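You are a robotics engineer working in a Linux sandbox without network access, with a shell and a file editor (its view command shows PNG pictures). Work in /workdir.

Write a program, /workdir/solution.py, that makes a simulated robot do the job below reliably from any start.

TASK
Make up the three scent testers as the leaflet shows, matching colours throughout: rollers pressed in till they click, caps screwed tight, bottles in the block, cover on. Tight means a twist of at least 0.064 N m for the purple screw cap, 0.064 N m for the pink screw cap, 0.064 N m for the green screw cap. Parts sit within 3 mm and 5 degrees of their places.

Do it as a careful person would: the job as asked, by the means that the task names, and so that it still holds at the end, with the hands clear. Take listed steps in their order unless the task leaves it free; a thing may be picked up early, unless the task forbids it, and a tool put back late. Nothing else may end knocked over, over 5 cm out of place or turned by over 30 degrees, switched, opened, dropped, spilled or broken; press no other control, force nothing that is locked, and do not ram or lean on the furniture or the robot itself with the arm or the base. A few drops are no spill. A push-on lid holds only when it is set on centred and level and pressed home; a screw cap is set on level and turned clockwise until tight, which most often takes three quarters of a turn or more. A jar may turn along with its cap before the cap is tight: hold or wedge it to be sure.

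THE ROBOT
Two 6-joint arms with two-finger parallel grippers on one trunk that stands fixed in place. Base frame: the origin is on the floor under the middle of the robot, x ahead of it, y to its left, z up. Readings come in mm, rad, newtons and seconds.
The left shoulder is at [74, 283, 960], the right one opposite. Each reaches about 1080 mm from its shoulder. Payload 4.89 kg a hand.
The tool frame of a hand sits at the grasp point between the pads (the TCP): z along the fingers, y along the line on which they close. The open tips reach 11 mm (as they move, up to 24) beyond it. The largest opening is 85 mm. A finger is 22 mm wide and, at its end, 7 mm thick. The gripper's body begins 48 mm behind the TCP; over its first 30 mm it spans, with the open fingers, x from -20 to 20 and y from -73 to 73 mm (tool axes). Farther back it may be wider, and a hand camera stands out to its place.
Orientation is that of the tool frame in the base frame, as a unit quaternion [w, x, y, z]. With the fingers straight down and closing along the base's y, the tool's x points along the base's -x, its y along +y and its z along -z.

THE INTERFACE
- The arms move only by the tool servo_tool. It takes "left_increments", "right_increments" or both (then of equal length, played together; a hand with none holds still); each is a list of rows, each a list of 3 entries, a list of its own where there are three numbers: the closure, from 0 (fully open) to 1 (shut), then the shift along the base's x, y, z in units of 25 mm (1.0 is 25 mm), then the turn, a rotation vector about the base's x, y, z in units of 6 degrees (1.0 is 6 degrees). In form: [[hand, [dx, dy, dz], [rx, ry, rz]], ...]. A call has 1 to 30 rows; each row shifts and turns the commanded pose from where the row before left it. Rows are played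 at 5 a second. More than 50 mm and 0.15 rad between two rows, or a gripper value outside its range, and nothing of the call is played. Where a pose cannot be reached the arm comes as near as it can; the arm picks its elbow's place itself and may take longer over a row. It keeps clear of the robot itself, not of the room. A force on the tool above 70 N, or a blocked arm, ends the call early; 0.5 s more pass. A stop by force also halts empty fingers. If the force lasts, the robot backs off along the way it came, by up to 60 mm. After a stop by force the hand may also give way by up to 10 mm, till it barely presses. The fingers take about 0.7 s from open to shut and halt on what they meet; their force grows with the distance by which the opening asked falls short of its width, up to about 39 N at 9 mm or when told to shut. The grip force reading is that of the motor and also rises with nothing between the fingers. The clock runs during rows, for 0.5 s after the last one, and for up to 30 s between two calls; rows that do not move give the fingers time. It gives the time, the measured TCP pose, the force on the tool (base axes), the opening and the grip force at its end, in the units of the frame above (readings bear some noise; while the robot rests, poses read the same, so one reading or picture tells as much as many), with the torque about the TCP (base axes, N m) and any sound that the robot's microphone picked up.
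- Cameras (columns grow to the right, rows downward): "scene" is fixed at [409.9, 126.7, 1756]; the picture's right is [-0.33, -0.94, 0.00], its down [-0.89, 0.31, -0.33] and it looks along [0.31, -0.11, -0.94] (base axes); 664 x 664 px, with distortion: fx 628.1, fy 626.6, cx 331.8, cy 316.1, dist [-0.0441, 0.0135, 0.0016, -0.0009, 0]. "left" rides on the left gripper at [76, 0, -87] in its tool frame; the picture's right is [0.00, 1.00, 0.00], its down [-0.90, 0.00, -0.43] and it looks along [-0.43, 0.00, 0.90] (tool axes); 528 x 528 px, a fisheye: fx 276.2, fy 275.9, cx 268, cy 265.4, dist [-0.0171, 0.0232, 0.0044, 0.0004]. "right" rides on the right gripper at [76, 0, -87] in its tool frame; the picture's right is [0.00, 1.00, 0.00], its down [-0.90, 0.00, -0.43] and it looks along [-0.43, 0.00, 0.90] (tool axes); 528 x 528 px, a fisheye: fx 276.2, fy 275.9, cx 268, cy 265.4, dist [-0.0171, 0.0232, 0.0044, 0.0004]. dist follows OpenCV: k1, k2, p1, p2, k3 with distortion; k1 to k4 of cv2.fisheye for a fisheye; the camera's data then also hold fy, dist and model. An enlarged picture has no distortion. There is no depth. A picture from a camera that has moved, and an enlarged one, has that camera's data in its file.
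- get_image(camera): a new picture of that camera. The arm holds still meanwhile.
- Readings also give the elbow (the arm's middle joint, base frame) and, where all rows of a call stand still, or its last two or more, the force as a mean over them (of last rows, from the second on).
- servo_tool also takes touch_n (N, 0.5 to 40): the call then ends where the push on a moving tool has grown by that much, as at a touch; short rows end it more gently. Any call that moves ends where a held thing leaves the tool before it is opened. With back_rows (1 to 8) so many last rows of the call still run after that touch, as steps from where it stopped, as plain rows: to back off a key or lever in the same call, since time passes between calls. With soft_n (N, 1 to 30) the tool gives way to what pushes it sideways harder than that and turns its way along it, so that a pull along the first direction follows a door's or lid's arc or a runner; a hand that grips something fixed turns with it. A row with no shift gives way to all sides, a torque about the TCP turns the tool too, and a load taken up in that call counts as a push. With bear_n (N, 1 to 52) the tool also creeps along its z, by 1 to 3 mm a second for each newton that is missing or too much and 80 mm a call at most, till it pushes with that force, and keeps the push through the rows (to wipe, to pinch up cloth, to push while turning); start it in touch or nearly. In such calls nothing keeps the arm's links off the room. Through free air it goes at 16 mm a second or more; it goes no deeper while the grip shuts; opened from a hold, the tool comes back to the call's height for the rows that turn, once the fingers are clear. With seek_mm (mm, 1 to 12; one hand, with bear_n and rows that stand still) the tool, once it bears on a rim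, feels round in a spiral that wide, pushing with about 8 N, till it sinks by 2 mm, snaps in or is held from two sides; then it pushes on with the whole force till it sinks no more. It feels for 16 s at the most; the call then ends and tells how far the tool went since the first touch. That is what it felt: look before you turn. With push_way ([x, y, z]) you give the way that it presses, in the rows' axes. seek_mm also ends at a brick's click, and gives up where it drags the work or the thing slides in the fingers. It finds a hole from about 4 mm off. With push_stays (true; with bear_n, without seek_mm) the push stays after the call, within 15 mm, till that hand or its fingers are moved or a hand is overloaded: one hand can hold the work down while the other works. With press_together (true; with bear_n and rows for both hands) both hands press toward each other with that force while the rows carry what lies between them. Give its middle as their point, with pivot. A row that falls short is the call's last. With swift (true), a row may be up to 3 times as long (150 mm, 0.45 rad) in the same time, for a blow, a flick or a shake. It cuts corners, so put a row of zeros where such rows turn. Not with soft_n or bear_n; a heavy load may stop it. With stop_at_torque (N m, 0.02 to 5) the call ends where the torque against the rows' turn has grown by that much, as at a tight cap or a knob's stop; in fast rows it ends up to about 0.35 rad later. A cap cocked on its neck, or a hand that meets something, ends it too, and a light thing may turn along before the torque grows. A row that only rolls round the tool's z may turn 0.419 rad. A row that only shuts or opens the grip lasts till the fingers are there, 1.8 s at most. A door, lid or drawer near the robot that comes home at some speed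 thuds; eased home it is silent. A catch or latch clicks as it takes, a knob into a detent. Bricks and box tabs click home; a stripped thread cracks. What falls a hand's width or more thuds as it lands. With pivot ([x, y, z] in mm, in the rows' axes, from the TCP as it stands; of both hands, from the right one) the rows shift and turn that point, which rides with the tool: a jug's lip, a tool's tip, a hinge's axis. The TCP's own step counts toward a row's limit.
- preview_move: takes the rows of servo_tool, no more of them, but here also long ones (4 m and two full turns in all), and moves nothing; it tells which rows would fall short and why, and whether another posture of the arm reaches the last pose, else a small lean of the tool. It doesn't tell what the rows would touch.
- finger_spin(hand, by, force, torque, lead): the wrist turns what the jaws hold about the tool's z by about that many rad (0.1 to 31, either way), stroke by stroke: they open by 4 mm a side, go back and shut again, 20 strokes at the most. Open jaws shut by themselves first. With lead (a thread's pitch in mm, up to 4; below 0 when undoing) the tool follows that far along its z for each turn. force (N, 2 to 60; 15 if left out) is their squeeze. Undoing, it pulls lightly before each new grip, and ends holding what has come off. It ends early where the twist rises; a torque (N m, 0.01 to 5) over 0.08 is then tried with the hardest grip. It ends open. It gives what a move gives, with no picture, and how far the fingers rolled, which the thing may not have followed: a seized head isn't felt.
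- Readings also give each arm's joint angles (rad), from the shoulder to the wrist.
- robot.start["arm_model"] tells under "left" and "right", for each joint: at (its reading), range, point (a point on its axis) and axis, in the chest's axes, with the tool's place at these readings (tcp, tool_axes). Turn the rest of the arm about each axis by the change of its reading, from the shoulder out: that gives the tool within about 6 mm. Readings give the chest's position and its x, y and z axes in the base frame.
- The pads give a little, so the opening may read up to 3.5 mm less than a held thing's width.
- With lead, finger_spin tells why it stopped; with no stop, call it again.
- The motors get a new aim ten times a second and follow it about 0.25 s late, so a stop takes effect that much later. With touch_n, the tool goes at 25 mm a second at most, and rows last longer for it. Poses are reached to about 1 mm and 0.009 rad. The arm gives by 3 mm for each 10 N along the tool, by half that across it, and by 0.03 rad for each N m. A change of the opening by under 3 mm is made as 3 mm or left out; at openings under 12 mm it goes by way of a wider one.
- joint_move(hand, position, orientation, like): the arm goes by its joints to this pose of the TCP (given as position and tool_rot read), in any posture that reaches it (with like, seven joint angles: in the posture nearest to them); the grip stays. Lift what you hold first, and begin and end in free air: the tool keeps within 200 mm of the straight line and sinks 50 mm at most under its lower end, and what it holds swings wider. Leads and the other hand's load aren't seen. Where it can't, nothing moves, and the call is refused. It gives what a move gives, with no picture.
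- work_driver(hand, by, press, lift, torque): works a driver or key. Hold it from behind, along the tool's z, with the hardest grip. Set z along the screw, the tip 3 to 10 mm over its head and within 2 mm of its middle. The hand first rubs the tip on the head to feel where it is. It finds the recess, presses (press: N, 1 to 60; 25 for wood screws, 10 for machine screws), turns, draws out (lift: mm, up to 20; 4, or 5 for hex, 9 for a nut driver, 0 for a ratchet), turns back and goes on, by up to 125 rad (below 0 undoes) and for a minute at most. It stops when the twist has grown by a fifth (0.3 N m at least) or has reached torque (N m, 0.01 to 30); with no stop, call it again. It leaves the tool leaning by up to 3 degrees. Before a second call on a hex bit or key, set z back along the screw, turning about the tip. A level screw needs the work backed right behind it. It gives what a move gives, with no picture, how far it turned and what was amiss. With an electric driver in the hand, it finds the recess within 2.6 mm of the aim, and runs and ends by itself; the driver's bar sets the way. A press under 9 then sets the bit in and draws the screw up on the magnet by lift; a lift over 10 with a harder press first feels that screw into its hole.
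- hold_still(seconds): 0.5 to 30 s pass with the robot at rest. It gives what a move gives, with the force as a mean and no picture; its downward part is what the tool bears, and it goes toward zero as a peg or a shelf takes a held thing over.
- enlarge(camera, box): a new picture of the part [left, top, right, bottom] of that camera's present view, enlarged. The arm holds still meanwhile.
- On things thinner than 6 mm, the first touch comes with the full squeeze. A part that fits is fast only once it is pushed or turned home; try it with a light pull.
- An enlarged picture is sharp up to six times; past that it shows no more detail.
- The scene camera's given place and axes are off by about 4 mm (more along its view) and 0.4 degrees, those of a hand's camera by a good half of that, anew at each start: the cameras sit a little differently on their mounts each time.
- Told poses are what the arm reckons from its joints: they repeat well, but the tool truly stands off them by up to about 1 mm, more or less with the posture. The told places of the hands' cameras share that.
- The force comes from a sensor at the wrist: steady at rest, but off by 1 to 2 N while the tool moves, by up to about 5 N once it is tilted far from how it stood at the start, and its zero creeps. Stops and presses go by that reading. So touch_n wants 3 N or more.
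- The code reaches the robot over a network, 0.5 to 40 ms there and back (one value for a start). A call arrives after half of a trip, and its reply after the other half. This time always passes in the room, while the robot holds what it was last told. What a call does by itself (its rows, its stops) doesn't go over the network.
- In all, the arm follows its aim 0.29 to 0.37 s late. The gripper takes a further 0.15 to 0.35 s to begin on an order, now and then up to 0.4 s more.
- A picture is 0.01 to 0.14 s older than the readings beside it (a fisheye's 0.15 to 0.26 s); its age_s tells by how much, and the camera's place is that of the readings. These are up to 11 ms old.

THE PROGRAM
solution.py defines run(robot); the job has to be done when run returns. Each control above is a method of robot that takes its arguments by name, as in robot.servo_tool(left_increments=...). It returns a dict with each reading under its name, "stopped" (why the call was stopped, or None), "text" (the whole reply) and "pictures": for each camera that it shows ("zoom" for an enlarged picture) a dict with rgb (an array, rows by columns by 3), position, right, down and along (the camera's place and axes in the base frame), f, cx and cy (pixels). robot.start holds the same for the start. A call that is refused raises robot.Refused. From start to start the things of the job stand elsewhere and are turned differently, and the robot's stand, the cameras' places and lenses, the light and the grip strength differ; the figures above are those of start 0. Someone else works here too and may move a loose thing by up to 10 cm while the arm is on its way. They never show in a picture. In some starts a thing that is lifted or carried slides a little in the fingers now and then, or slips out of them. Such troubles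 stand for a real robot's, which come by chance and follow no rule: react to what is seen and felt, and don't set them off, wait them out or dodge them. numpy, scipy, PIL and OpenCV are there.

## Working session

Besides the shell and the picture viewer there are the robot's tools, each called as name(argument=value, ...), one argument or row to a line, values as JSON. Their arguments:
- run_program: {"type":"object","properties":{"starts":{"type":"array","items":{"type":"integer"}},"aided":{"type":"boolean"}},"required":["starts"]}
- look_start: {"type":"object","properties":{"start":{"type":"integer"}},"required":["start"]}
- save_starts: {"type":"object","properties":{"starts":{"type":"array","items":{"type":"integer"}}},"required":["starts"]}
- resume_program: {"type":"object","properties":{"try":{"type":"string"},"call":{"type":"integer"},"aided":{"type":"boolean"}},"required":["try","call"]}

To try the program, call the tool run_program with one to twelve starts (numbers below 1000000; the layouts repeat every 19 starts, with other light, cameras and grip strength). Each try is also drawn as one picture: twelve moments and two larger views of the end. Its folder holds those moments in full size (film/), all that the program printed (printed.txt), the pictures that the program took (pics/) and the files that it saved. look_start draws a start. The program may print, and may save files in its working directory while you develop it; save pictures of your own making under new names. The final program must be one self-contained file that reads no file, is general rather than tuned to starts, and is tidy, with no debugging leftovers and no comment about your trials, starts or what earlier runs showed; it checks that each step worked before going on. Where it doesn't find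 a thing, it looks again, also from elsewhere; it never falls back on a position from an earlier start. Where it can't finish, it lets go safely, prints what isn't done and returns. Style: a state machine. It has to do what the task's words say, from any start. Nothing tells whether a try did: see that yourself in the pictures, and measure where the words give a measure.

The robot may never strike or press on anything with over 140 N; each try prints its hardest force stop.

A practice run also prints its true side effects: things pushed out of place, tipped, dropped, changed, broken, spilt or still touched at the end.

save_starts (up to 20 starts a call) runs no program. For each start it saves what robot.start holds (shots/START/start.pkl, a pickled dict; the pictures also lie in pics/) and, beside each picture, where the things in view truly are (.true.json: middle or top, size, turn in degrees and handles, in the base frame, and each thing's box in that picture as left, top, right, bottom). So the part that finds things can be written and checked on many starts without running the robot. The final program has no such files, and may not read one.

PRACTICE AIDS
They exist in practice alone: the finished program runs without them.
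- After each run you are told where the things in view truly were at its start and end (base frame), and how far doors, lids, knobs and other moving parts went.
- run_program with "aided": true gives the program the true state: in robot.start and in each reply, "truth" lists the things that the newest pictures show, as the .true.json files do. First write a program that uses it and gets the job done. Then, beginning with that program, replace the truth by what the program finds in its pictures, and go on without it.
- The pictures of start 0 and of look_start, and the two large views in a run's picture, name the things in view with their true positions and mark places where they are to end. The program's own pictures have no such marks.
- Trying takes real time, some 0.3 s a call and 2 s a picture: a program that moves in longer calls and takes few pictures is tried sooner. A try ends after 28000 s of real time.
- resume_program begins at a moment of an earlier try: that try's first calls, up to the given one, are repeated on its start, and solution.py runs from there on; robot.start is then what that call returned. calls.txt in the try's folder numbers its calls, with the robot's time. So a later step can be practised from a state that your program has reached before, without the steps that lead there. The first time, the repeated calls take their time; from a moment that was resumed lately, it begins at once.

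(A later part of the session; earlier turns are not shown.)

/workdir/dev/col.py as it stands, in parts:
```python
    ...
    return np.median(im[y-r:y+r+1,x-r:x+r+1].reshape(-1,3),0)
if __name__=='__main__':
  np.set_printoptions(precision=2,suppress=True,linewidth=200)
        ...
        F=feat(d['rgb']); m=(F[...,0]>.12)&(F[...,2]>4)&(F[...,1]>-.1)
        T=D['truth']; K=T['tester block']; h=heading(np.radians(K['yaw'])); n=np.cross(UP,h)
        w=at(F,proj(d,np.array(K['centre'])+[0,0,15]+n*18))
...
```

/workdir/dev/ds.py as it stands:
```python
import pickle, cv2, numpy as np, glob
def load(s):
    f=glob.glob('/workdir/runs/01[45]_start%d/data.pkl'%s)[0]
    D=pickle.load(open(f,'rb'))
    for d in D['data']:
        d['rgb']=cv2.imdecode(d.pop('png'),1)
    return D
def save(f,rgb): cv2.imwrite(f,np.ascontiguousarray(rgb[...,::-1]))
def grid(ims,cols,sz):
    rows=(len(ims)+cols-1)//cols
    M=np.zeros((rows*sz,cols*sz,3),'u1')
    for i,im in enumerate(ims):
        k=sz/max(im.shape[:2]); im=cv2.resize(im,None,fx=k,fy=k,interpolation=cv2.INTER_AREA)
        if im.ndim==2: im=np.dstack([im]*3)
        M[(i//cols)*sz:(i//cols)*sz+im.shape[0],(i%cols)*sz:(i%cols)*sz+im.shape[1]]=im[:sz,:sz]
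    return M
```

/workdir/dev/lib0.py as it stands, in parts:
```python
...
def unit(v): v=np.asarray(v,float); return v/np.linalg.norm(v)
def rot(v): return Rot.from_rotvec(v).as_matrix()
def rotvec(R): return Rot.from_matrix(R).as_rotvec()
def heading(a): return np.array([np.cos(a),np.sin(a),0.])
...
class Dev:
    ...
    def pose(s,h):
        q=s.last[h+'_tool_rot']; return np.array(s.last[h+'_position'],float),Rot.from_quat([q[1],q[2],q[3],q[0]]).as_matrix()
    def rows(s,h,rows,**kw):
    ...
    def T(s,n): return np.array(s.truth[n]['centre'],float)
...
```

```bash
cd /workdir/dev; cat > cal.py <<'EOF'
from ds import *
from lib0 import *
from scipy.optimize import least_squares
np.set_printoptions(precision=2,suppress=True,linewidth=200)
def camtool(d):
    p,R=d['pose']; C=np.column_stack([d['right'],d['down'],d['along']])
    return R.T@(np.array(d['position'])-p), R.T@C
def project(d,P,off):
    # off: shift in tool axes (3), turn in tool axes (3)
    p,R=d['pose']; C=np.column_stack([d['right'],d['down'],d['along']])
    v=(P-np.array(d['position'])-R@off[:3])@(rot(R@off[3:])@C)
    return np.stack([d['cx']+d['f']*v[...,0]/v[...,2],d['cy']+d['f']*v[...,1]/v[...,2]],-1)
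def sample(im,u): return cv2.remap(im,u[...,0].astype('f4'),u[...,1].astype('f4'),cv2.INTER_LINEAR,borderMode=cv2.BORDER_REPLICATE)
def edges(im,u,n,reach):
    t=np.arange(-reach,reach+.01,.5); pr=sample(im,u[:,None]+t[None,:,None]*n[:,None])
    g=cv2.GaussianBlur(np.gradient(pr,axis=1),(0,0),sigmaX=2,sigmaY=.01)
    k=np.clip(g.argmax(1),1,len(t)-2); i=np.arange(len(u)); a,b,c=g[i,k-1],g[i,k],g[i,k+1]
    s=t[k]+.5*np.clip(.5*(a-c)/np.minimum(a-2*b+c,-1e-6),-1,1)
    ok=(b>1.5)&(u.min(1)>reach)&(u.max(1)<527-reach)
    return u+s[:,None]*n,ok
A=np.linspace(0,2*np.pi,40,endpoint=False)
def holes(x,r=13.1):
    h=heading(x[2]); return np.concatenate([np.array([x[0],x[1],780])+k*42*h+r*np.stack([np.cos(A),np.sin(A),0*A],1) for k in(-1,0,1)])
def calib(D,hand,verbose=False):
    V=[d for d in D['data'] if d['tag']=='block' and d['hand']==hand]; K=D['truth']['tester block']
    x=np.r_[np.zeros(6),K['centre'][:2],np.radians(K['yaw']),13.1]
    for reach in (18,8,4):
        obs=[]
        for d in V:
            u=project(d,holes(x[6:],x[9]),x[:6]); n=project(d,holes(x[6:],x[9]+1),x[:6])-u; n/=np.linalg.norm(n,axis=1)[:,None]
            e,ok=edges(d['rgb'][...,0].astype('f4'),u,n,reach); obs.append((e,n,ok))
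        def res(x): return np.concatenate([((project(d,holes(x[6:],x[9]),x[:6])-e)*n).sum(1)[ok] for d,(e,n,ok) in zip(V,obs)]+[x[:3]/3*3,x[3:6]/.005*3])
        r=least_squares(res,x,loss='cauchy',f_scale=1,x_scale=[1,1,1,.01,.01,.01,1,1,.01,1]); x=r.x
    return x,np.median(abs(r.fun)),x[6:8]-K['centre'][:2]
if __name__=='__main__':
    out={}
    for s in range(19):
        D=load(s)
        for h in('left','right'):
            x,r,e=calib(D,h); out[s,h]=x
            print(s,h,'off',x[:3],'deg',np.degrees(x[3:6]),'r',x[9].round(2),'res',r.round(2),'err',e, camtool([d for d in D['data'] if d['hand']==h][0])[0])
    pickle.dump(out,open('cal.pkl','wb'))
EOF
python3 cal.py
```

```text
0 left off [-1.16 -4.19  2.8 ] deg [-0.57 -0.44  0.03] r 13.0 res 0.48 err [-0.61  0.12] [ 76.27  -0.4  -87.25]
0 right off [ 0.05  0.84 -1.02] deg [-0.08  0.24 -0.  ] r 12.99 res 0.4 err [ 0.99 -0.02] [ 75.2   -0.65 -87.2 ]
1 left off [ 1.92 -0.94  2.29] deg [-0.58 -0.36 -0.03] r 12.97 res 0.44 err [-0.6  -0.59] [ 76.3    0.23 -87.3 ]
1 right off [-2.84  0.45  1.95] deg [ 0.02  0.27 -0.  ] r 13.0 res 0.36 err [-0.18 -0.11] [ 75.37  -0.3  -87.25]
2 left off [0.09 0.15 0.73] deg [-0.11 -0.1  -0.01] r 12.99 res 0.25 err [-0.44 -0.91] [ 75.9   -0.43 -86.8 ]
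2 right off [-1.    3.1   0.56] deg [ 0.03  0.05 -0.  ] r 12.95 res 0.37 err [ 0.43 -0.01] [ 75.25  -0.13 -87.2 ]
3 left off [ 0.21 -0.99 -0.6 ] deg [-0.3  -0.02  0.02] r 13.02 res 0.41 err [-0.62  0.81] [ 76.37  -0.4  -87.15]
3 right off [-5.56 -1.7   3.06] deg [ 0.51  0.61 -0.  ] r 12.95 res 0.59 err [0.24 0.1 ] [ 75.37  -0.27 -87.25]
4 left off [ 0.03 -2.16  0.7 ] deg [-0.61 -0.47  0.  ] r 12.97 res 0.44 err [ 0.76 -0.14] [ 75.37   0.75 -86.95]
4 right off [-0.47 -0.08  0.34] deg [-0.02  0.31  1.45] r 12.95 res 0.34 err [-0.31 -0.06] [ 76.27   0.38 -87.05]
5 left off [ 1.   -1.83 -2.32] deg [-0.33  0.35  0.  ] r 12.94 res 0.41 err [-0.34  1.  ] [ 75.9    1.12 -87.6 ]
5 right off [-3.13  0.57  0.68] deg [ 0.18  0.23 -0.01] r 12.91 res 0.39 err [-1.37  1.22] [ 76.3   -0.45 -87.4 ]
6 left off [ 2.5   1.18 -2.83] deg [ 0.15  0.12 -0.  ] r 13.06 res 0.44 err [-0.7  -0.03] [ 76.47   0.1  -87.15]
6 right off [ 0.55 -4.89  1.92] deg [-0.34 -0.54  0.  ] r 12.92 res 0.45 err [-1.16 -0.03] [ 75.7   -0.55 -87.1 ]
7 left off [0.24 0.01 3.28] deg [-0.28  0.12 -0.01] r 12.93 res 0.35 err [-0.46 -0.7 ] [ 76.17  -0.23 -87.25]
7 right off [-0.54  2.33  3.59] deg [ 0.3  -0.04  0.01] r 12.91 res 0.31 err [ 0.58 -0.65] [ 75.2  -0.6 -87.2]
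8 left off [-2.24  0.54  1.75] deg [ 0.06  0.39 -0.01] r 13.02 res 0.29 err [0.64 0.14] [ 75.18   0.55 -87.05]
8 right off [-1.   -1.79 -3.16] deg [-0.02  0.18  0.02] r 12.93 res 0.32 err [-1.14  0.21] [ 76.17   0.5  -87.15]
9 left off [-0.83  1.07  3.11] deg [-0.03 -0.51 -0.01] r 12.92 res 0.27 err [0.26 0.53] [ 75.17   0.8  -86.95]
9 right off [ 1.46 -1.28 -0.76] deg [ 0.43  0.04 -0.01] r 12.98 res 0.31 err [-1.55  0.55] [ 75.97   0.5  -86.85]
10 left off [ 1.25  0.89 -2.54] deg [ 0.22  0.03 -0.01] r 12.94 res 0.23 err [ 0.3  -0.46] [ 75.8    0.97 -87.  ]
10 right off [-0.29  0.62  1.65] deg [ 0.42  0.26 -0.01] r 12.94 res 0.34 err [-0.69  0.16] [ 76.38  -0.1  -87.45]
11 left off [-0.    5.08 -7.01] deg [-0.06 -0.03  2.17] r 13.03 res 0.39 err [ 0.29 -1.57] [ 74.88   0.65 -87.15]
11 right off [-0.64  1.79 -1.91] deg [ 0.16 -0.02 -0.01] r 12.86 res 0.46 err [-2.49  2.04] [ 76.25   0.4  -87.4 ]
12 left off [ 2.12 -3.93 -3.25] deg [-0.79 -0.44  0.02] r 12.95 res 0.45 err [-0.34 -2.22] [ 75.38  -0.82 -87.35]
12 right off [-1.25 -1.4   1.98] deg [-0.22  0.07 -0.02] r 13.0 res 0.31 err [ 0.55 -0.01] [ 75.     0.33 -87.4 ]
13 left off [ 1.21  1.59 -0.39] deg [-0.05  0.4   0.  ] r 13.02 res 0.48 err [-0.21 -0.04] [ 74.75   0.03 -87.1 ]
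13 right off [-1.07 -2.76 -3.76] deg [ 0.04 -0.03 -0.02] r 13.01 res 0.29 err [-0.5   1.03] [ 75.97   0.53 -87.35]
14 left off [-2.32 -0.67 -0.87] deg [-0.32  0.01  0.01] r 12.99 res 0.46 err [-0.22  0.61] [ 75.87   0.73 -87.35]
14 right off [-1.6  -0.38  0.01] deg [ 0.42  0.08 -0.03] r 13.03 res 0.39 err [-0.88  0.19] [ 76.27   0.2  -87.25]
15 left off [ 0.87 -0.56  3.46] deg [ 0.06 -0.1   0.  ] r 13.0 res 0.17 err [0.86 0.77] [ 74.97   0.43 -87.25]
15 right off [-0.64 -1.39 -1.1 ] deg [0.04 0.32 0.02] r 13.0 res 0.42 err [-0.06  1.08] [ 75.93   0.9  -87.45]
16 left off [ 2.33 -1.2  -1.75] deg [-0.48  0.    0.01] r 12.88 res 0.33 err [-0.86 -0.41] [ 76.4  -0.1 -87.3]
16 right off [1.48 1.58 0.8 ] deg [-0.34  0.35 -0.01] r 12.96 res 0.61 err [-0.67  0.46] [ 75.38  -0.35 -87.15]
17 left off [-2.48 -2.28 -5.87] deg [-0.29  0.57  0.01] r 13.02 res 0.4 err [1.1 0. ] [ 74.85  -0.27 -87.3 ]
17 right off [-1.28 -2.12  1.39] deg [-0.27  0.32 -0.01] r 12.89 res 0.4 err [ 0.85 -0.24] [ 75.57   0.6  -87.15]
18 left off [-0.14  0.8  -0.21] deg [ 0.09 -0.01 -0.  ] r 12.97 res 0.59 err [ 0.6 -0.5] [ 74.8   0.5 -87.6]
18 right off [-0.12  0.06 -3.31] deg [-0.28  0.57 -0.  ] r 13.03 res 0.3 err [-0.38  0.1 ] [ 75.87   0.43 -87.15]
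```

```bash
cd /workdir/dev; python3 -c "
from cal import *
for s in (0,5):
  D=load(s)
  for d in D['data']:
    t,C=camtool(d); print(s,d['hand'],d['tag'],d['pose'][0],t,np.degrees(rotvec(C@np.array([[0,1,0],[-.903,0,-.4295],[-.4295,0,.903]]))))
  S=pickle.load(open('../shots/%d/start.pkl'%s,'rb'))
  for h in ('left','right'):
    d=S['pictures'][h]; q=S[h+'_tool_rot']; d['pose']=(np.array(S[h+'_position']),Rot.from_quat([*q[1:],q[0]]).as_matrix()); t,C=camtool(d); print(t,np.degrees(rotvec(C@np.array([[0,1,0],[-.903,0,-.4295],[-.4295,0,.903]]))), d['right'],q)
"; cat ../runs/014_start0/pics/*5_zoom.json | head -30; head -30 ../runs/014_start0/calls.txt | cut -c1-200
```

```text
0 left survey [ 824.8  389.7 1020.7] [ 76.27  -0.4  -87.25] [0.   0.   0.06]
0 left surveyzoom [ 824.8  389.7 1020.7] [ 76.17  -0.4  -87.25] [ 0.   -0.01  0.06]
0 left survey [ 825.1  129.9 1019.8] [ 76.4   -0.63 -87.4 ] [-0.05 -0.01  0.01]
0 left surveyzoom [ 825.1  129.9 1019.8] [ 76.3   -0.73 -87.3 ] [-0.04  0.    0.02]
0 left block [752.2  46.1 960.6] [ 76.15  -0.55 -87.38] [ 0.04 -0.02  0.02]
0 left block [754.6  46.7 960.1] [ 74.79  -0.25 -87.41] [ 0.06 -0.03 -0.02]
0 left block [752.3  45.2 880.4] [ 74.82  -0.19 -87.11] [ 0.05 -0.04  0.07]
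0 left block [753.5  46.7 880.4] [ 76.09  -0.31 -87.08] [ 0.08 -0.09  0.06]
0 left block [754.   45.7 879.7] [ 76.04   0.46 -87.42] [-0.07 -0.03  0.03]
0 left finger [638.  399.8 950.9] [ 76.47  -0.73 -87.35] [-0.    0.07 -0.03]
0 left finger [638.  399.8 950.9] [ 76.37  -0.73 -87.35] [-0.    0.11 -0.03]
0 left fingers [638.  399.8 950.9] [ 76.27  -0.63 -87.35] [-0.    0.13 -0.03]
0 right survey [ 824.9 -389.7 1020.5] [ 75.2   -0.65 -87.2 ] [ 0.03  0.06 -0.01]
0 right surveyzoom [ 824.9 -389.7 1020.5] [ 75.2   -0.65 -87.  ] [ 0.03  0.06 -0.02]
0 right survey [ 825.  -130.6 1019.6] [ 75.32  -0.43 -87.65] [-0.03  0.06  0.01]
0 right surveyzoom [ 825.  -130.6 1019.6] [ 75.32  -0.33 -87.55] [-0.04  0.06  0.  ]
0 right block [751.   44.8 959.4] [ 75.84  -0.67 -87.26] [-0.09 -0.04  0.02]
0 right block [751.5  44.4 959.7] [ 75.23   0.39 -87.6 ] [ 0.08 -0.05  0.05]
0 right block [750.9  44.9 880.4] [ 75.35   0.21 -87.1 ] [ 0.05 -0.06  0.07]
0 right block [751.1  44.9 880. ] [ 75.47  -0.49 -87.32] [-0.1   0.01  0.04]
0 right block [750.9  45.1 880.5] [ 76.36   0.28 -87.34] [ 0.01 -0.12  0.04]
0 right finger [ 638.2 -400.6  950.4] [ 75.45  -0.55 -87.3 ] [-0.01  0.04  0.03]
0 right finger [ 638.2 -400.6  950.4] [ 75.35  -0.65 -87.2 ] [0.01 0.05 0.02]
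0 right fingers [ 638.2 -400.6  950.4] [ 75.35  -0.65 -87.2 ] [0.02 0.07 0.01]
[ 76.3  -0.7 -87.5] [-0.02  0.    0.06] [0. 1. 0.] [0.0, 0.0, 1.0, 0.0]
[ 75.02  -0.65 -87.65] [-0.04  0.07 -0.  ] [0. 1. 0.] [0.001, 0.001, 1.0, 0.0]
5 left survey [ 825.3  389.6 1020.4] [ 75.9    1.12 -87.6 ] [ 0.   -0.02  0.03]
5 left surveyzoom [ 825.3  389.6 1020.4] [ 75.8    1.13 -87.4 ] [-0.01 -0.02  0.02]
5 left survey [ 824.8  130.3 1019.2] [ 75.9   0.6 -87.3] [-0.03 -0.07  0.02]
5 left surveyzoom [ 824.8  130.3 1019.2] [ 75.9   0.8 -87.3] [-0.02 -0.06  0.02]
5 left block [673.1 -32.  960.4] [ 76.25   0.77 -87.45] [0.03 0.03 0.02]
5 left block [673.5 -32.1 960.5] [ 76.15  -0.96 -87.47] [-0.07 -0.02  0.05]
5 left block [672.8 -32.6 879.4] [ 76.11  -0.74 -87.46] [ 0.   -0.1  -0.05]
5 left block [672.9 -32.5 879.6] [ 76.24   0.79 -87.73] [ 0.04 -0.07  0.02]
5 left block [672.9 -32.4 879.4] [ 74.93   0.45 -87.51] [-0.01 -0.08  0.04]
5 left finger [617.4 399.8 950.7] [ 76.18   1.02 -87.26] [ 0.08 -0.08 -0.07]
5 left finger [617.4 399.8 950.7] [ 76.18   1.02 -87.26] [ 0.07 -0.07 -0.08]
5 left fingers [617.4 399.8 950.7] [ 76.08   1.02 -87.26] [ 0.05 -0.07 -0.09]
5 right survey [ 824.3 -390.8 1020.4] [ 76.3   -0.45 -87.4 ] [-0.02 -0.04  0.  ]
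5 right surveyzoom [ 824.3 -390.8 1020.4] [ 76.4   -0.45 -87.4 ] [-0.02 -0.04  0.  ]
5 right survey [ 825.1 -129.2 1020.3] [ 76.2   -0.25 -87.4 ] [ 0.03 -0.02 -0.01]
5 right surveyzoom [ 825.1 -129.2 1020.3] [ 76.2   -0.25 -87.4 ] [ 0.02 -0.02 -0.01]
5 right block [674.  -32.3 958.8] [ 76.22   0.18 -87.47] [-0.   -0.02  0.07]
5 right block [673.1 -32.8 960.7] [ 75.75  -0.68 -87.11] [-0.04 -0.06 -0.03]
5 right block [672.9 -31.4 879.7] [ 75.28  -0.99 -87.31] [-0.01 -0.06  0.02]
5 right block [672.9 -31.2 879.5] [ 76.49  -0.11 -87.58] [0.04 0.01 0.01]
5 right block [673.1 -33.4 879.6] [ 75.61   0.65 -87.28] [ 0.01 -0.05 -0.1 ]
5 right finger [ 618.2 -400.9  949.5] [ 76.4   -0.23 -87.3 ] [-0.05 -0.04 -0.06]
5 right finger [ 618.2 -400.9  949.5] [ 76.3   -0.23 -87.4 ] [-0.04  0.01 -0.06]
5 right fingers [ 618.2 -400.9  949.5] [ 76.2   -0.23 -87.4 ] [-0.03  0.04 -0.06]
[ 76.2   0.8 -87.5] [ 0.04 -0.07  0.01] [ 0.  1. -0.] [0.0, 0.0, 1.0, 0.0]
[ 76.4   -0.25 -87.3 ] [-0.01 -0.04  0.  ] [-0.  1.  0.] [0.0, -0.001, 1.0, 0.0]
1 2.4 s servo_tool
2 3.2 s servo_tool
3 5.0 s servo_tool
4 5.0 s get_image
5 5.1 s enlarge
6 7.1 s servo_tool
7 7.1 s get_image
8 7.1 s enlarge
9 8.6 s servo_tool
10 8.6 s enlarge
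11 12.0 s servo_tool
12 12.0 s enlarge
13 13.3 s servo_tool
14 13.3 s enlarge
15 16.7 s servo_tool
16 16.7 s enlarge
17 20.1 s servo_tool
18 20.1 s enlarge
19 23.4 s servo_tool
20 23.4 s enlarge
21 23.4 s enlarge
22 23.4 s get_image
23 25.1 s servo_tool
24 25.9 s servo_tool
25 28.3 s servo_tool
26 28.3 s get_image
27 28.3 s enlarge
28 30.4 s servo_tool
29 30.4 s get_image
30 30.4 s enlargecat: '../runs/014_start0/pics/*5_zoom.json': No such file or directory
```

```bash
cd /workdir/dev; python3 - <<'EOF'
from cal import *
import cal
M=[];T=[]
for s in range(19):
    for d in load(s)['data']:
        t,C=camtool(d); M.append(C)
        if d['tag']=='block': T.append(t)
np.set_printoptions(precision=4)
print(np.mean(M,0),np.mean(T,0))
np.set_printoptions(precision=2)
MC=Rot.from_matrix(M).mean().as_matrix()
out={}
for s in range(19):
    D=load(s)
    for d in D['data']:
        C=Rot.from_matrix(np.column_stack([d['right'],d['down'],d['along']])).as_matrix(); R=C@MC.T
        d['pose']=(d['pose'][0],R); d['position']=d['pose'][0]+R@[75.6,0,-87.3]; d['right'],d['down'],d['along']=C.T
    for h in('left','right'):
        x,r,e=calib(D,h); out[s,h]=x
        print(s,h,'off',x[:3],'deg',np.degrees(x[3:6]),'r',x[9].round(2),'res',r.round(2),'err',e,np.degrees(x[8]).round(2))
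pickle.dump(out,open('cal.pkl','wb'))
EOF
```

```text
[[ 0.0001 -0.9029 -0.4299]
 [ 1.      0.0001  0.0001]
 [-0.     -0.4299  0.9029]] [ 75.7034   0.0327 -87.3415]
0 left off [-1.04 -4.38  3.09] deg [-0.6  -0.5   0.03] r 12.99 res 0.42 err [0.03 0.49] 59.58
0 right off [ 0.61  0.58 -0.82] deg [-0.15  0.09 -0.01] r 12.99 res 0.6 err [0.82 0.34] 59.58
1 left off [ 1.3  -1.68  1.85] deg [-0.74 -0.17 -0.02] r 12.96 res 0.45 err [ 0.08 -0.81] -169.05
1 right off [-3.14  0.09  2.05] deg [-0.04  0.32  0.  ] r 13.0 res 0.31 err [0.04 0.12] -169.22
2 left off [-0.05  0.42  0.64] deg [-0.09 -0.05  0.  ] r 12.99 res 0.23 err [-0.13 -0.26] -74.35
2 right off [-1.34  2.76  0.15] deg [-0.11  0.18 -0.01] r 12.96 res 0.36 err [-0.02  0.36] -74.09
3 left off [ 0.4  -1.59 -0.6 ] deg [-0.42 -0.05  0.01] r 13.03 res 0.4 err [0.23 1.08] -98.68
3 right off [-5.48 -2.08  3.08] deg [0.43 0.58 0.  ] r 12.95 res 0.56 err [-0.01  0.51] -98.73
4 left off [-0.14 -1.81  0.13] deg [-0.52 -0.42 -0.  ] r 12.98 res 0.41 err [ 0.59 -0.67] -100.86
4 right off [-0.04 -2.12  0.59] deg [-0.07  0.21  0.  ] r 12.96 res 0.38 err [-0.28  1.14] -100.29
5 left off [ 0.53 -1.27 -3.01] deg [-0.18  0.5   0.01] r 12.94 res 0.42 err [-0.11  0.17] -123.11
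5 right off [-3.36 -0.23  0.75] deg [-0.02  0.29  0.01] r 12.9 res 0.33 err [-0.71  1.48] -122.98
6 left off [ 3.24  1.06 -2.12] deg [ 0.14 -0.12  0.  ] r 13.04 res 0.35 err [-0.18 -0.18] 92.84
6 right off [ 0.61 -5.26  1.86] deg [-0.4  -0.54 -0.01] r 12.91 res 0.54 err [-0.99  0.31] 92.65
7 left off [0.44 0.62 3.21] deg [-0.11  0.1  -0.03] r 12.93 res 0.26 err [ 0.39 -0.1 ] -85.93
7 right off [-0.95 -5.69  3.5 ] deg [ 0.23  0.01 -5.9 ] r 12.94 res 0.29 err [0.24 1.3 ] -79.85
8 left off [-1.93  0.23  1.96] deg [ 0.01  0.32 -0.  ] r 13.02 res 0.29 err [ 0.26 -0.17] 19.64
8 right off [-1.51 -1.89 -3.23] deg [-0.    0.32  0.02] r 12.91 res 0.36 err [-0.67 -0.08] 19.85
9 left off [-1.62  1.02  2.6 ] deg [-0.05 -0.3  -0.02] r 12.91 res 0.33 err [-0.33 -0.25] 98.77
9 right off [ 1.28 -1.59 -0.39] deg [0.34 0.03 0.  ] r 12.96 res 0.34 err [-1.01 -0.03] 98.82
10 left off [ 1.    0.73 -2.56] deg [ 0.17  0.1  -0.02] r 12.94 res 0.22 err [ 0.48 -1.14] 80.6
10 right off [-0.28 -0.18  1.69] deg [0.14 0.24 0.  ] r 12.95 res 0.25 err [0.01 0.23] 80.62
11 left off [-0.91  9.27 -7.3 ] deg [-0.1   0.1   5.36] r 13.0 res 0.36 err [-0.47 -2.44] -70.76
11 right off [-0.53  1.88 -2.47] deg [ 0.05 -0.04 -0.  ] r 12.87 res 0.5 err [-2.05  1.9 ] -64.69
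12 left off [ 2.45 -3.6  -3.59] deg [-0.74 -0.47  0.02] r 12.96 res 0.35 err [-0.83 -1.57] 175.97
12 right off [-1.07 -1.06  2.17] deg [-0.18  0.01  0.01] r 13.0 res 0.26 err [ 0.07 -0.35] 176.67
13 left off [ 1.96  1.97 -0.22] deg [0.05 0.22 0.  ] r 13.02 res 0.42 err [-0.85 -0.28] -80.35
13 right off [-0.94 -3.08 -3.98] deg [-0.04 -0.05  0.03] r 13.02 res 0.36 err [-0.03  0.44] -80.29
14 left off [-2.56 -0.36 -1.22] deg [-0.28  0.12  0.02] r 12.99 res 0.45 err [-0.04 -0.15] 107.88
14 right off [-1.25 -0.81  0.01] deg [ 0.28 -0.02 -0.03] r 13.03 res 0.51 err [-0.24  0.03] 108.04
15 left off [ 0.54 -0.61  3.12] deg [0.08 0.   0.  ] r 13.0 res 0.18 err [0.11 0.34] 172.18
15 right off [-0.99 -1.56 -1.59] deg [-0.02  0.45  0.03] r 13.0 res 0.3 err [0.62 0.54] 172.13
16 left off [ 2.21 -1.63 -2.03] deg [-0.61  0.06  0.  ] r 12.88 res 0.33 err [-0.11 -0.23] 39.09
16 right off [ 1.08 -0.44  0.28] deg [-0.83  0.47  0.01] r 12.98 res 0.55 err [-0.48  0.9 ] 38.9
17 left off [-1.62 -1.84 -5.43] deg [-0.11  0.37  0.01] r 13.02 res 0.4 err [0.45 0.39] -94.46
17 right off [-0.69 -2.26  1.81] deg [-0.31  0.15 -0.02] r 12.89 res 0.49 err [ 0.69 -0.66] -94.32
18 left off [-0.52  0.23 -0.6 ] deg [-0.11  0.13 -0.  ] r 12.97 res 0.46 err [-0.03 -0.48] -56.09
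18 right off [ 0.72 -0.54 -2.83] deg [-0.5   0.34 -0.01] r 13.03 res 0.34 err [ 0.04 -0.33] -56.19
```

```bash
cd /workdir/dev; cat >> ds.py <<'EOF'
from scipy.spatial.transform import Rotation as Rot
MC=np.array([[0,-.9029,-.4299],[1,0,0],[0,-.4299,.9029]])
def load2(s):
    D=load(s)
    for d in D['data']:
        C=Rot.from_matrix(np.column_stack([d['right'],d['down'],d['along']])).as_matrix(); R=C@MC.T
        d['pose']=(d['pose'][0],R); d['position']=d['pose'][0]+R@[75.7,0,-87.3]; d['right'],d['down'],d['along']=C.T
    return D
EOF
python3 - <<'EOF'
from cal import *
X=pickle.load(open('cal.pkl','rb'))
ims=[]
for s,h in ((2,'left'),(15,'left'),(10,'right')):
    D=load2(s)
    for d,sg in zip([d for d in D['data'] if d['tag']=='finger' and d['hand']==h],(-1,1)):
        im=(255*(d['rgb']/255)**.5).astype('u1'); p,R=d['pose']; print(d['width'])
        for a,b in (((-11,42.65,11),(11,42.65,11)),((11,42.65,11),(11,49.8,11)),((-11,42.65,11),(-11,42.65,-26)),((11,49.8,11),(11,49.8,-26)),((11,42.65,11),(11,42.65,-26))):
            P=np.linspace(a,b,12)*[1,sg,1]
            for u in project(d,p+P@R.T,X[s,h][:6]): cv2.circle(im,(int(u[0]*16),int(u[1]*16)),24,(0,255,255),-1,cv2.LINE_AA,4)
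        ims.append(im)
save('/tmp/a.png',grid(ims,4,480))
EOF
```

```text
85.2
85.2
85.2
85.2
85.3
85.3
```

View /tmp/a.png

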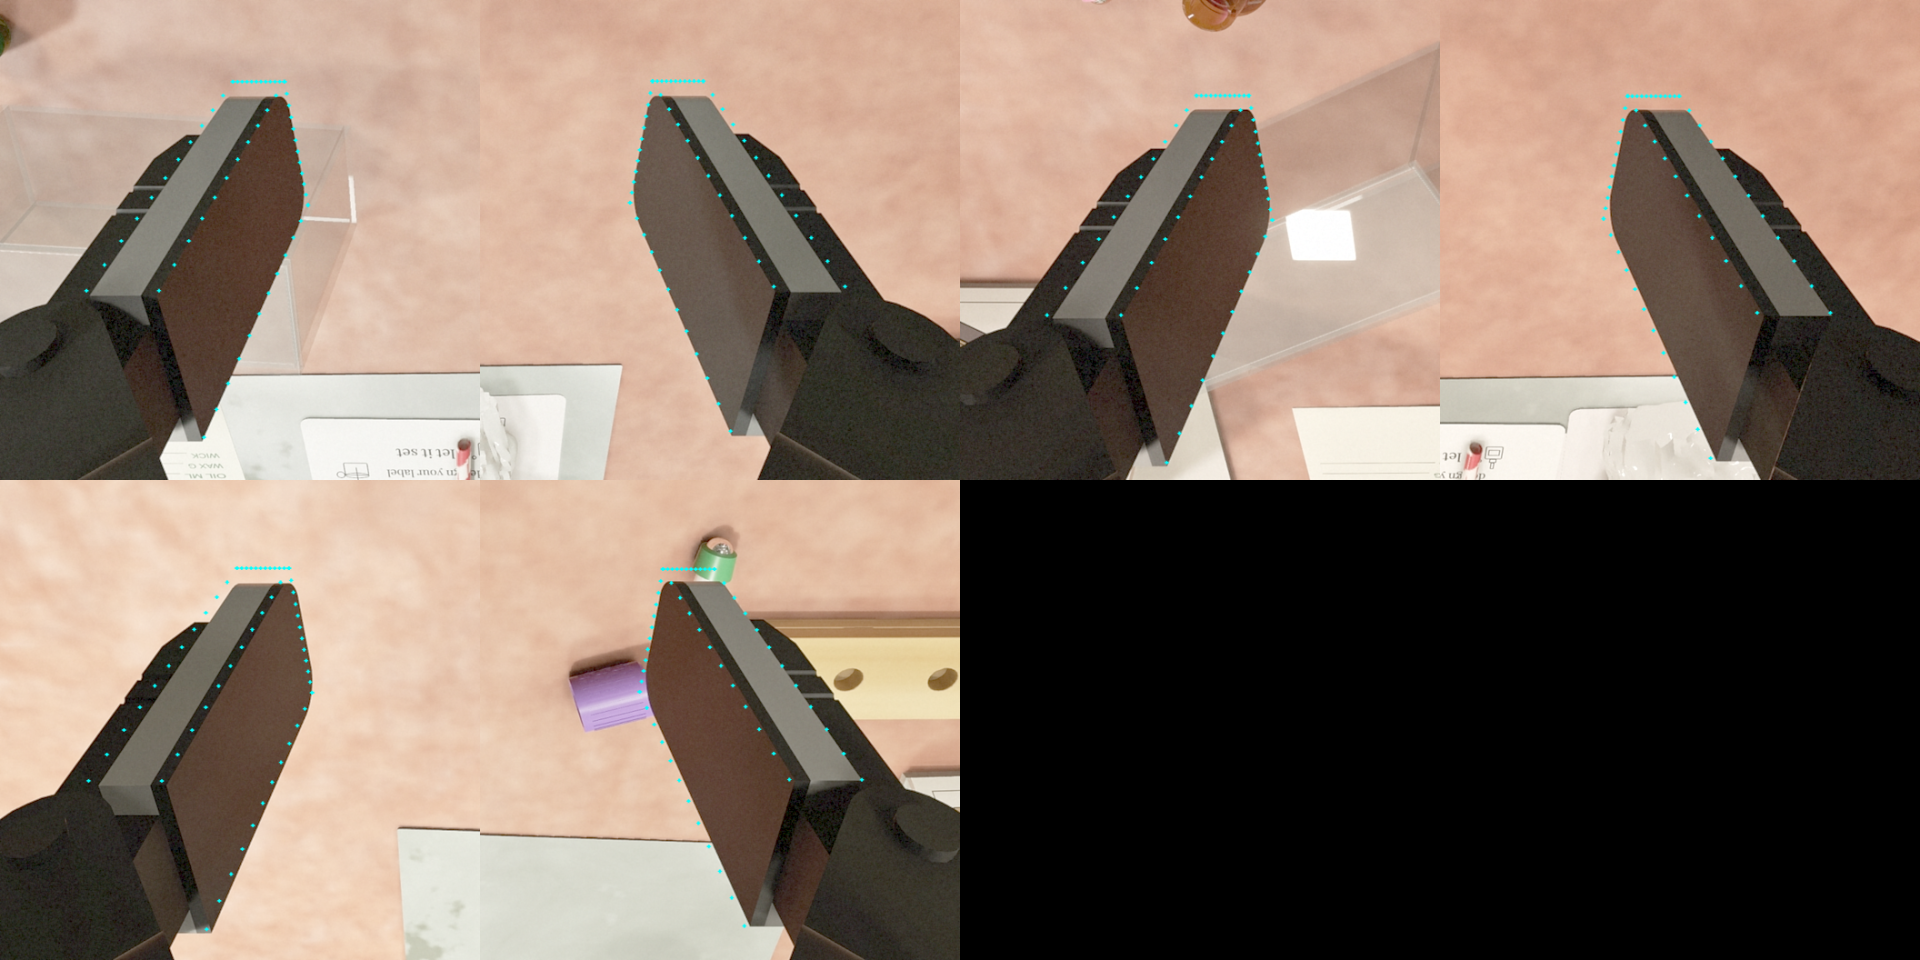

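```bash
cd /workdir/dev; cat > cal2.py <<'EOF'
from cal import *
X=pickle.load(open('cal.pkl','rb'))
def lines(g):
    zt,yi,yf,yo=g
    return [((9.5,44,zt),(9.5,47.8,zt),8,(0,0,1)),((-6,yi,11),(6,yi,11),14,(0,-1,0)),((-11,yf,4),(-11,yf,-22),24,(0,-1,0)),((11,yo,6.5),(11,yo,3),6,(0,1,0))]
def model(g,sg):
    L=lines(g); P=np.concatenate([np.linspace(a,b,n) for a,b,n,o in L]); T=np.concatenate([[unit(np.subtract(b,a))]*n for a,b,n,o in L]); O=np.concatenate([[o]*n for a,b,n,o in L])
    return P*[1,sg,1],T*[1,sg,1],O*[1,sg,1]
def pt(d,P,x): p,R=d['pose']; return project(d,p+P@R.T,x)
def fobs(V,g,x,reach):
    obs=[]
    for d,sg in zip(V,(-1,1)):
        P,T,O=model(g,sg); u=pt(d,P,x); t=pt(d,P+T,x)-u; n=t[:,::-1]*[1,-1]; n/=np.linalg.norm(n,axis=1)[:,None]; n*=np.sign(((pt(d,P+O,x)-u)*n).sum(1))[:,None]
        e,ok=edges(d['rgb'][...,0].astype('f4'),u,n,reach); obs.append((d,sg,e,n,ok))
    return obs
def fres(obs,g,x): return np.concatenate([((pt(d,model(g,sg)[0],x)-e)*n).sum(1)[ok] for d,sg,e,n,ok in obs])
G=np.array([10.3,42.65,42.65,49.5]); S=[]
for s in range(19):
    D=load2(s)
    for h in('left','right'):
        V=[d for d in D['data'] if d['tag']=='finger' and d['hand']==h]; x=np.zeros(6)
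        for reach in(55,25,10,5):
            o=fobs(V,G,x,reach); x=least_squares(lambda x:np.r_[fres(o,G,x)/(reach/5),x[:3]/3,x[3:]/.005],x,loss='soft_l1',x_scale=[1,1,1,.01,.01,.01]).x
        B=[d for d in D['data'] if d['tag']=='block' and d['hand']==h]; xb=X[s,h]; ob=[]
        for d in B:
            u=project(d,holes(xb[6:],xb[9]),xb[:6]); n=project(d,holes(xb[6:],xb[9]+1),xb[:6])-u; n/=np.linalg.norm(n,axis=1)[:,None]
            e,ok=edges(d['rgb'][...,0].astype('f4'),u,n,4); ob.append((d,e,n,ok))
        S.append(dict(s=s,h=h,x=x,xb=xb,o=o,ob=ob,K=D['truth']['tester block']))
def bres(ob,x): return np.concatenate([((project(d,holes(x[6:],x[9]),x[:6])-e)*n).sum(1)[ok] for d,e,n,ok in ob])
for it in range(6):
    for q in S:
        x0=q.get('xj',np.r_[q['x'],q['K']['centre'][:2],np.radians(q['K']['yaw']),13])
        q['xj']=least_squares(lambda x:np.r_[fres(q['o'],G,x[:6])*.5,bres(q['ob'],x)*.3,x[:3]/3,x[3:6]/.005],x0,loss='soft_l1',x_scale=[1,1,1,.01,.01,.01,1,1,.01,1]).x
    G1=least_squares(lambda g:np.concatenate([fres(q['o'],g,q['xj'][:6]) for q in S]),G,loss='soft_l1').x
    G=G+(G1-G)*(2.5 if it<5 else 1); print(G,np.mean([q['xj'][:6]*[1,1,1,57,57,57] for q in S],0),np.mean([q['xj'][9] for q in S]))
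E=[]
for q in S:
    x=least_squares(lambda x:np.r_[fres(q['o'],G,x),x[:3]/3,x[3:]/.005],q['x'],loss='soft_l1',x_scale=[1,1,1,.01,.01,.01]).x; q['xf']=x
    d=q['o'][0][0]; P=np.array([[0,0,24.],[0,0,60],[0,0,130]]); e=(pt(d,P,x)-pt(d,P,q['xj'][:6]))/d['f']*np.array([133,165,228])[:,None]; E.append(e.ravel())
    print(q['s'],q['h'],x*[1,1,1,57,57,57],q['xj'][:6]*[1,1,1,57,57,57],np.median(abs(fres(q['o'],G,x))).round(2),np.median(abs(bres(q['ob'],q['xj']))).round(2),e.ravel())
print(np.mean(E,0),np.std(E,0))
pickle.dump({(q['s'],q['h']):(q['xf'],q['xj']) for q in S},open('cal2.pkl','wb'))
EOF
time python3 cal2.py
```

```text
[ 9.79 42.48 42.89 49.03] [-0.09 -0.26  0.21 -0.04 -0.03  0.02] 12.956799437366273
[10.42 42.78 42.53 49.72] [-0.07 -0.27  0.19 -0.05 -0.04  0.02] 12.956827455696814
[ 9.24 42.41 43.02 48.65] [-0.17 -0.28  0.06 -0.05  0.    0.01] 12.962380327006661
[10.92 43.01 42.32 50.27] [-0.09 -0.3   0.06 -0.05 -0.03  0.  ] 12.962176208298763
[ 7.44 42.36 43.2  47.65] [-0.36 -0.33 -0.32 -0.05  0.07 -0.02] 12.975506755015719
[ 9.81 42.74 42.77 49.35] [-0.04 -0.36 -0.18 -0.06 -0.03 -0.02] 12.975529705395642
0 left [-2.23 -2.12  2.39  0.07 -0.11  0.12] [-1.59 -3.22  3.02 -0.2  -0.44 -0.26] 0.04 0.73 [-0.1  -0.15  0.07  0.06  0.41  0.48]
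0 right [ 0.99  1.88 -1.54  0.07 -0.04  0.26] [ 0.9   1.69 -1.47  0.08  0.05  0.15] 0.04 0.59 [-0.06 -0.17 -0.07 -0.2  -0.08 -0.29]
1 left [ 0.96  0.34  1.12 -0.21 -0.02  0.13] [ 1.32 -0.37  1.53 -0.37 -0.2  -0.12] 0.04 0.57 [-0.08 -0.12  0.02 -0.    0.21  0.23]
1 right [-2.43 -1.07  3.02 -0.29 -0.01 -0.03] [-2.6  -0.44  2.77 -0.2   0.12  0.22] 0.06 0.6 [ 0.13 -0.02  0.07 -0.1  -0.05 -0.28]
2 left [ 0.39  0.57  0.56 -0.04 -0.13  0.02] [ 0.38  0.49  0.61 -0.08 -0.18  0.02] 0.04 0.26 [0.01 0.08 0.03 0.11 0.08 0.16]
2 right [-0.82  2.41  0.04 -0.22  0.01  0.16] [-0.52  3.03  0.38 -0.11 -0.12  0.4 ] 0.04 0.78 [ 0.11 -0.15  0.04 -0.06 -0.08  0.11]
3 left [ 0.16 -0.72 -1.01 -0.22 -0.03  0.06] [ 0.29 -1.03 -0.92 -0.26 -0.04 -0.06] 0.04 0.38 [-0.07 -0.14 -0.04 -0.13  0.01 -0.12]
3 right [-3.88 -3.04  3.43  0.12  0.08  0.01] [-4.22 -2.87  3.29  0.19  0.24  0.02] 0.04 0.62 [ 0.01  0.   -0.04 -0.08 -0.14 -0.26]
4 left [-1.25 -0.53  0.73 -0.09 -0.22 -0.21] [-1.05 -0.96  0.79 -0.25 -0.3  -0.3 ] 0.06 0.5 [-0.   -0.02  0.1   0.02  0.29  0.11]
4 right [ 0.9  -0.95  1.11  0.15 -0.05  0.19] [ 0.38 -1.6   0.68  0.05  0.08 -0.07] 0.04 0.45 [-0.12  0.38 -0.06  0.29  0.06  0.12]
5 left [ 1.31 -0.17 -2.46  0.08  0.26  0.07] [ 1.48 -1.36 -2.41 -0.14  0.16 -0.36] 0.06 1.04 [-0.16  0.06 -0.03  0.11  0.24  0.21]
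5 right [-1.83  0.49  1.97  0.08 -0.01  0.14] [-2.04  0.16  1.56  0.07 -0.09 -0.01] 0.08 0.57 [-0.13  0.59 -0.12  0.59 -0.11  0.63]
6 left [ 3.15  0.97 -1.77  0.14 -0.2   0.04] [ 2.69  0.54 -2.39 -0.01  0.04 -0.05] 0.06 0.59 [-0.01  0.13  0.09 -0.03  0.27 -0.36]
6 right [-0.51 -2.66  0.6   0.2  -0.33 -0.02] [-0.26 -2.78  0.84  0.23 -0.31 -0.09] 0.04 1.01 [-0.06 -0.38 -0.08 -0.38 -0.1  -0.38]
7 left [-0.29  1.33  3.34  0.12  0.33 -0.06] [ 0.1   0.96  3.56  0.02  0.11 -0.17] 0.07 0.33 [-0.04  0.06  0.02  0.18  0.14  0.44]
7 right [-0.14  1.88  3.36  0.12 -0.03  0.09] [-0.11  2.07  3.5   0.2  -0.16  0.12] 0.06 0.45 [ 0.01  0.22 -0.04  0.3  -0.13  0.48]
8 left [-1.25  0.29  2.03  0.09  0.07 -0.05] [-1.4   0.13  1.92 -0.    0.17 -0.06] 0.08 0.31 [ 0.02 -0.05  0.08 -0.1   0.18 -0.22]
8 right [-0.84 -1.19 -3.29  0.08  0.09 -0.02] [-1.15 -0.83 -3.44  0.24  0.24  0.04] 0.06 0.53 [-0.04 -0.03 -0.14 -0.1  -0.34 -0.28]
9 left [-2.82  1.1   1.57 -0.09  0.07  0.15] [-2.28  1.09  2.17 -0.08 -0.15  0.13] 0.05 0.35 [-0.01 -0.28 -0.01 -0.12 -0.02  0.18]
9 right [ 2.   -2.23 -0.84  0.1  -0.15  0.11] [ 1.75 -2.03 -0.94  0.21 -0.06  0.1 ] 0.06 0.41 [-0.02  0.04 -0.09 -0.   -0.23 -0.1 ]
10 left [ 1.04  0.85 -2.61  0.15  0.05  0.11] [ 1.04  0.79 -2.6   0.15  0.06  0.07] 0.06 0.23 [-0.02 -0.03 -0.02 -0.03 -0.03 -0.04]
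10 right [ 0.28 -0.61  1.4   0.02  0.08  0.18] [ 0.12 -0.47  1.37  0.08  0.15  0.2 ] 0.04 0.65 [ 0.02 -0.01 -0.02 -0.04 -0.09 -0.11]
11 left [ 0.72  2.2  -6.62 -0.14 -0.13 -0.14] [ 0.51  2.85 -7.25  0.01 -0.13  0.06] 0.1 0.43 [ 0.05  0.48 -0.03  0.42 -0.21  0.36]
11 right [-0.5   0.66 -1.83 -0.12 -0.17 -0.02] [-0.62  1.19 -1.92  0.   -0.04  0.16] 0.06 1.1 [ 0.05 -0.16 -0.03 -0.23 -0.18 -0.39]
12 left [ 1.22 -1.26 -4.11 -0.1  -0.05 -0.08] [ 1.8  -2.13 -3.63 -0.28 -0.33 -0.38] 0.04 0.68 [-0.11 -0.07  0.    0.09  0.21  0.44]
12 right [-0.84 -0.56  0.81 -0.13 -0.04  0.24] [-0.71 -0.74  1.13 -0.15 -0.03  0.15] 0.06 0.38 [-0.03 -0.32 -0.01 -0.3   0.01 -0.28]
13 left [ 2.47  1.61  1.17 -0.05  0.08  0.02] [ 2.34  1.88  0.59 -0.02  0.04  0.13] 0.04 0.43 [ 0.05  0.54  0.03  0.51 -0.    0.49]
13 right [-0.33 -2.49 -3.62  0.07 -0.25  0.06] [-0.72 -2.75 -3.76  0.05 -0.15 -0.06] 0.07 0.53 [-0.06  0.14 -0.05  0.09 -0.02 -0.02]
14 left [-2.54  0.78 -0.66 -0.08  0.02  0.21] [-2.63  0.02 -0.9  -0.22  0.09 -0.07] 0.06 0.62 [-0.13  0.05 -0.04 -0.01  0.13 -0.11]
14 right [-0.38 -1.24  0.44  0.12 -0.26 -0.01] [-0.62 -1.11  0.26  0.18 -0.2   0.  ] 0.07 0.63 [ 0.01  0.16 -0.03  0.12 -0.09  0.05]
15 left [ 0.46 -1.23  3.01 -0.03  0.03 -0.1 ] [ 0.63 -1.05  3.12 -0.03 -0.05  0.  ] 0.05 0.23 [ 0.06 -0.    0.06  0.04  0.06  0.14]
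15 right [ 0.39 -1.85 -1.72 -0.07  0.02 -0.08] [-0.04 -1.72 -1.91 -0.04  0.23 -0.03] 0.05 0.31 [ 0.   -0.03 -0.02 -0.14 -0.06 -0.38]
16 left [ 1.79 -0.59 -2.61 -0.33  0.24  0.17] [ 2.44 -1.67 -1.91 -0.6  -0.1  -0.18] 0.09 0.8 [-0.07 -0.11  0.09  0.11  0.41  0.54]
16 right [ 2.33  2.04  0.34 -0.25  0.14  0.13] [ 2.42  1.79  0.31 -0.25  0.13 -0.02] 0.04 0.92 [-0.04 -0.04 -0.03 -0.04 -0.03 -0.04]
17 left [-0.54 -1.29 -3.05  0.04 -0.18 -0.04] [-1.06 -1.79 -3.86 -0.08  0.1  -0.19] 0.04 0.74 [-0.06  0.21  0.01  0.01  0.16 -0.38]
17 right [-0.73 -1.    1.45 -0.01  0.22  0.07] [-0.59 -1.44  1.59 -0.06  0.13 -0.12] 0.09 0.57 [-0.1   0.02 -0.07  0.08 -0.01  0.19]
18 left [-0.03  0.57  0.    0.03  0.04  0.  ] [ 0.77 -0.01  0.39 -0.13 -0.34 -0.15] 0.08 0.88 [-0.06 -0.    0.04  0.19  0.23  0.62]
18 right [ 1.67 -0.2  -2.71 -0.3  -0.05 -0.18] [ 1.3  -0.05 -2.94 -0.32  0.18 -0.07] 0.08 0.42 [ 0.05 -0.1   0.07 -0.22  0.1  -0.48]
[-0.03  0.02 -0.01  0.03  0.03  0.04] [0.07 0.21 0.06 0.2  0.17 0.32]
real	0m16.083s
user	0m15.855s
sys	0m0.234s
```

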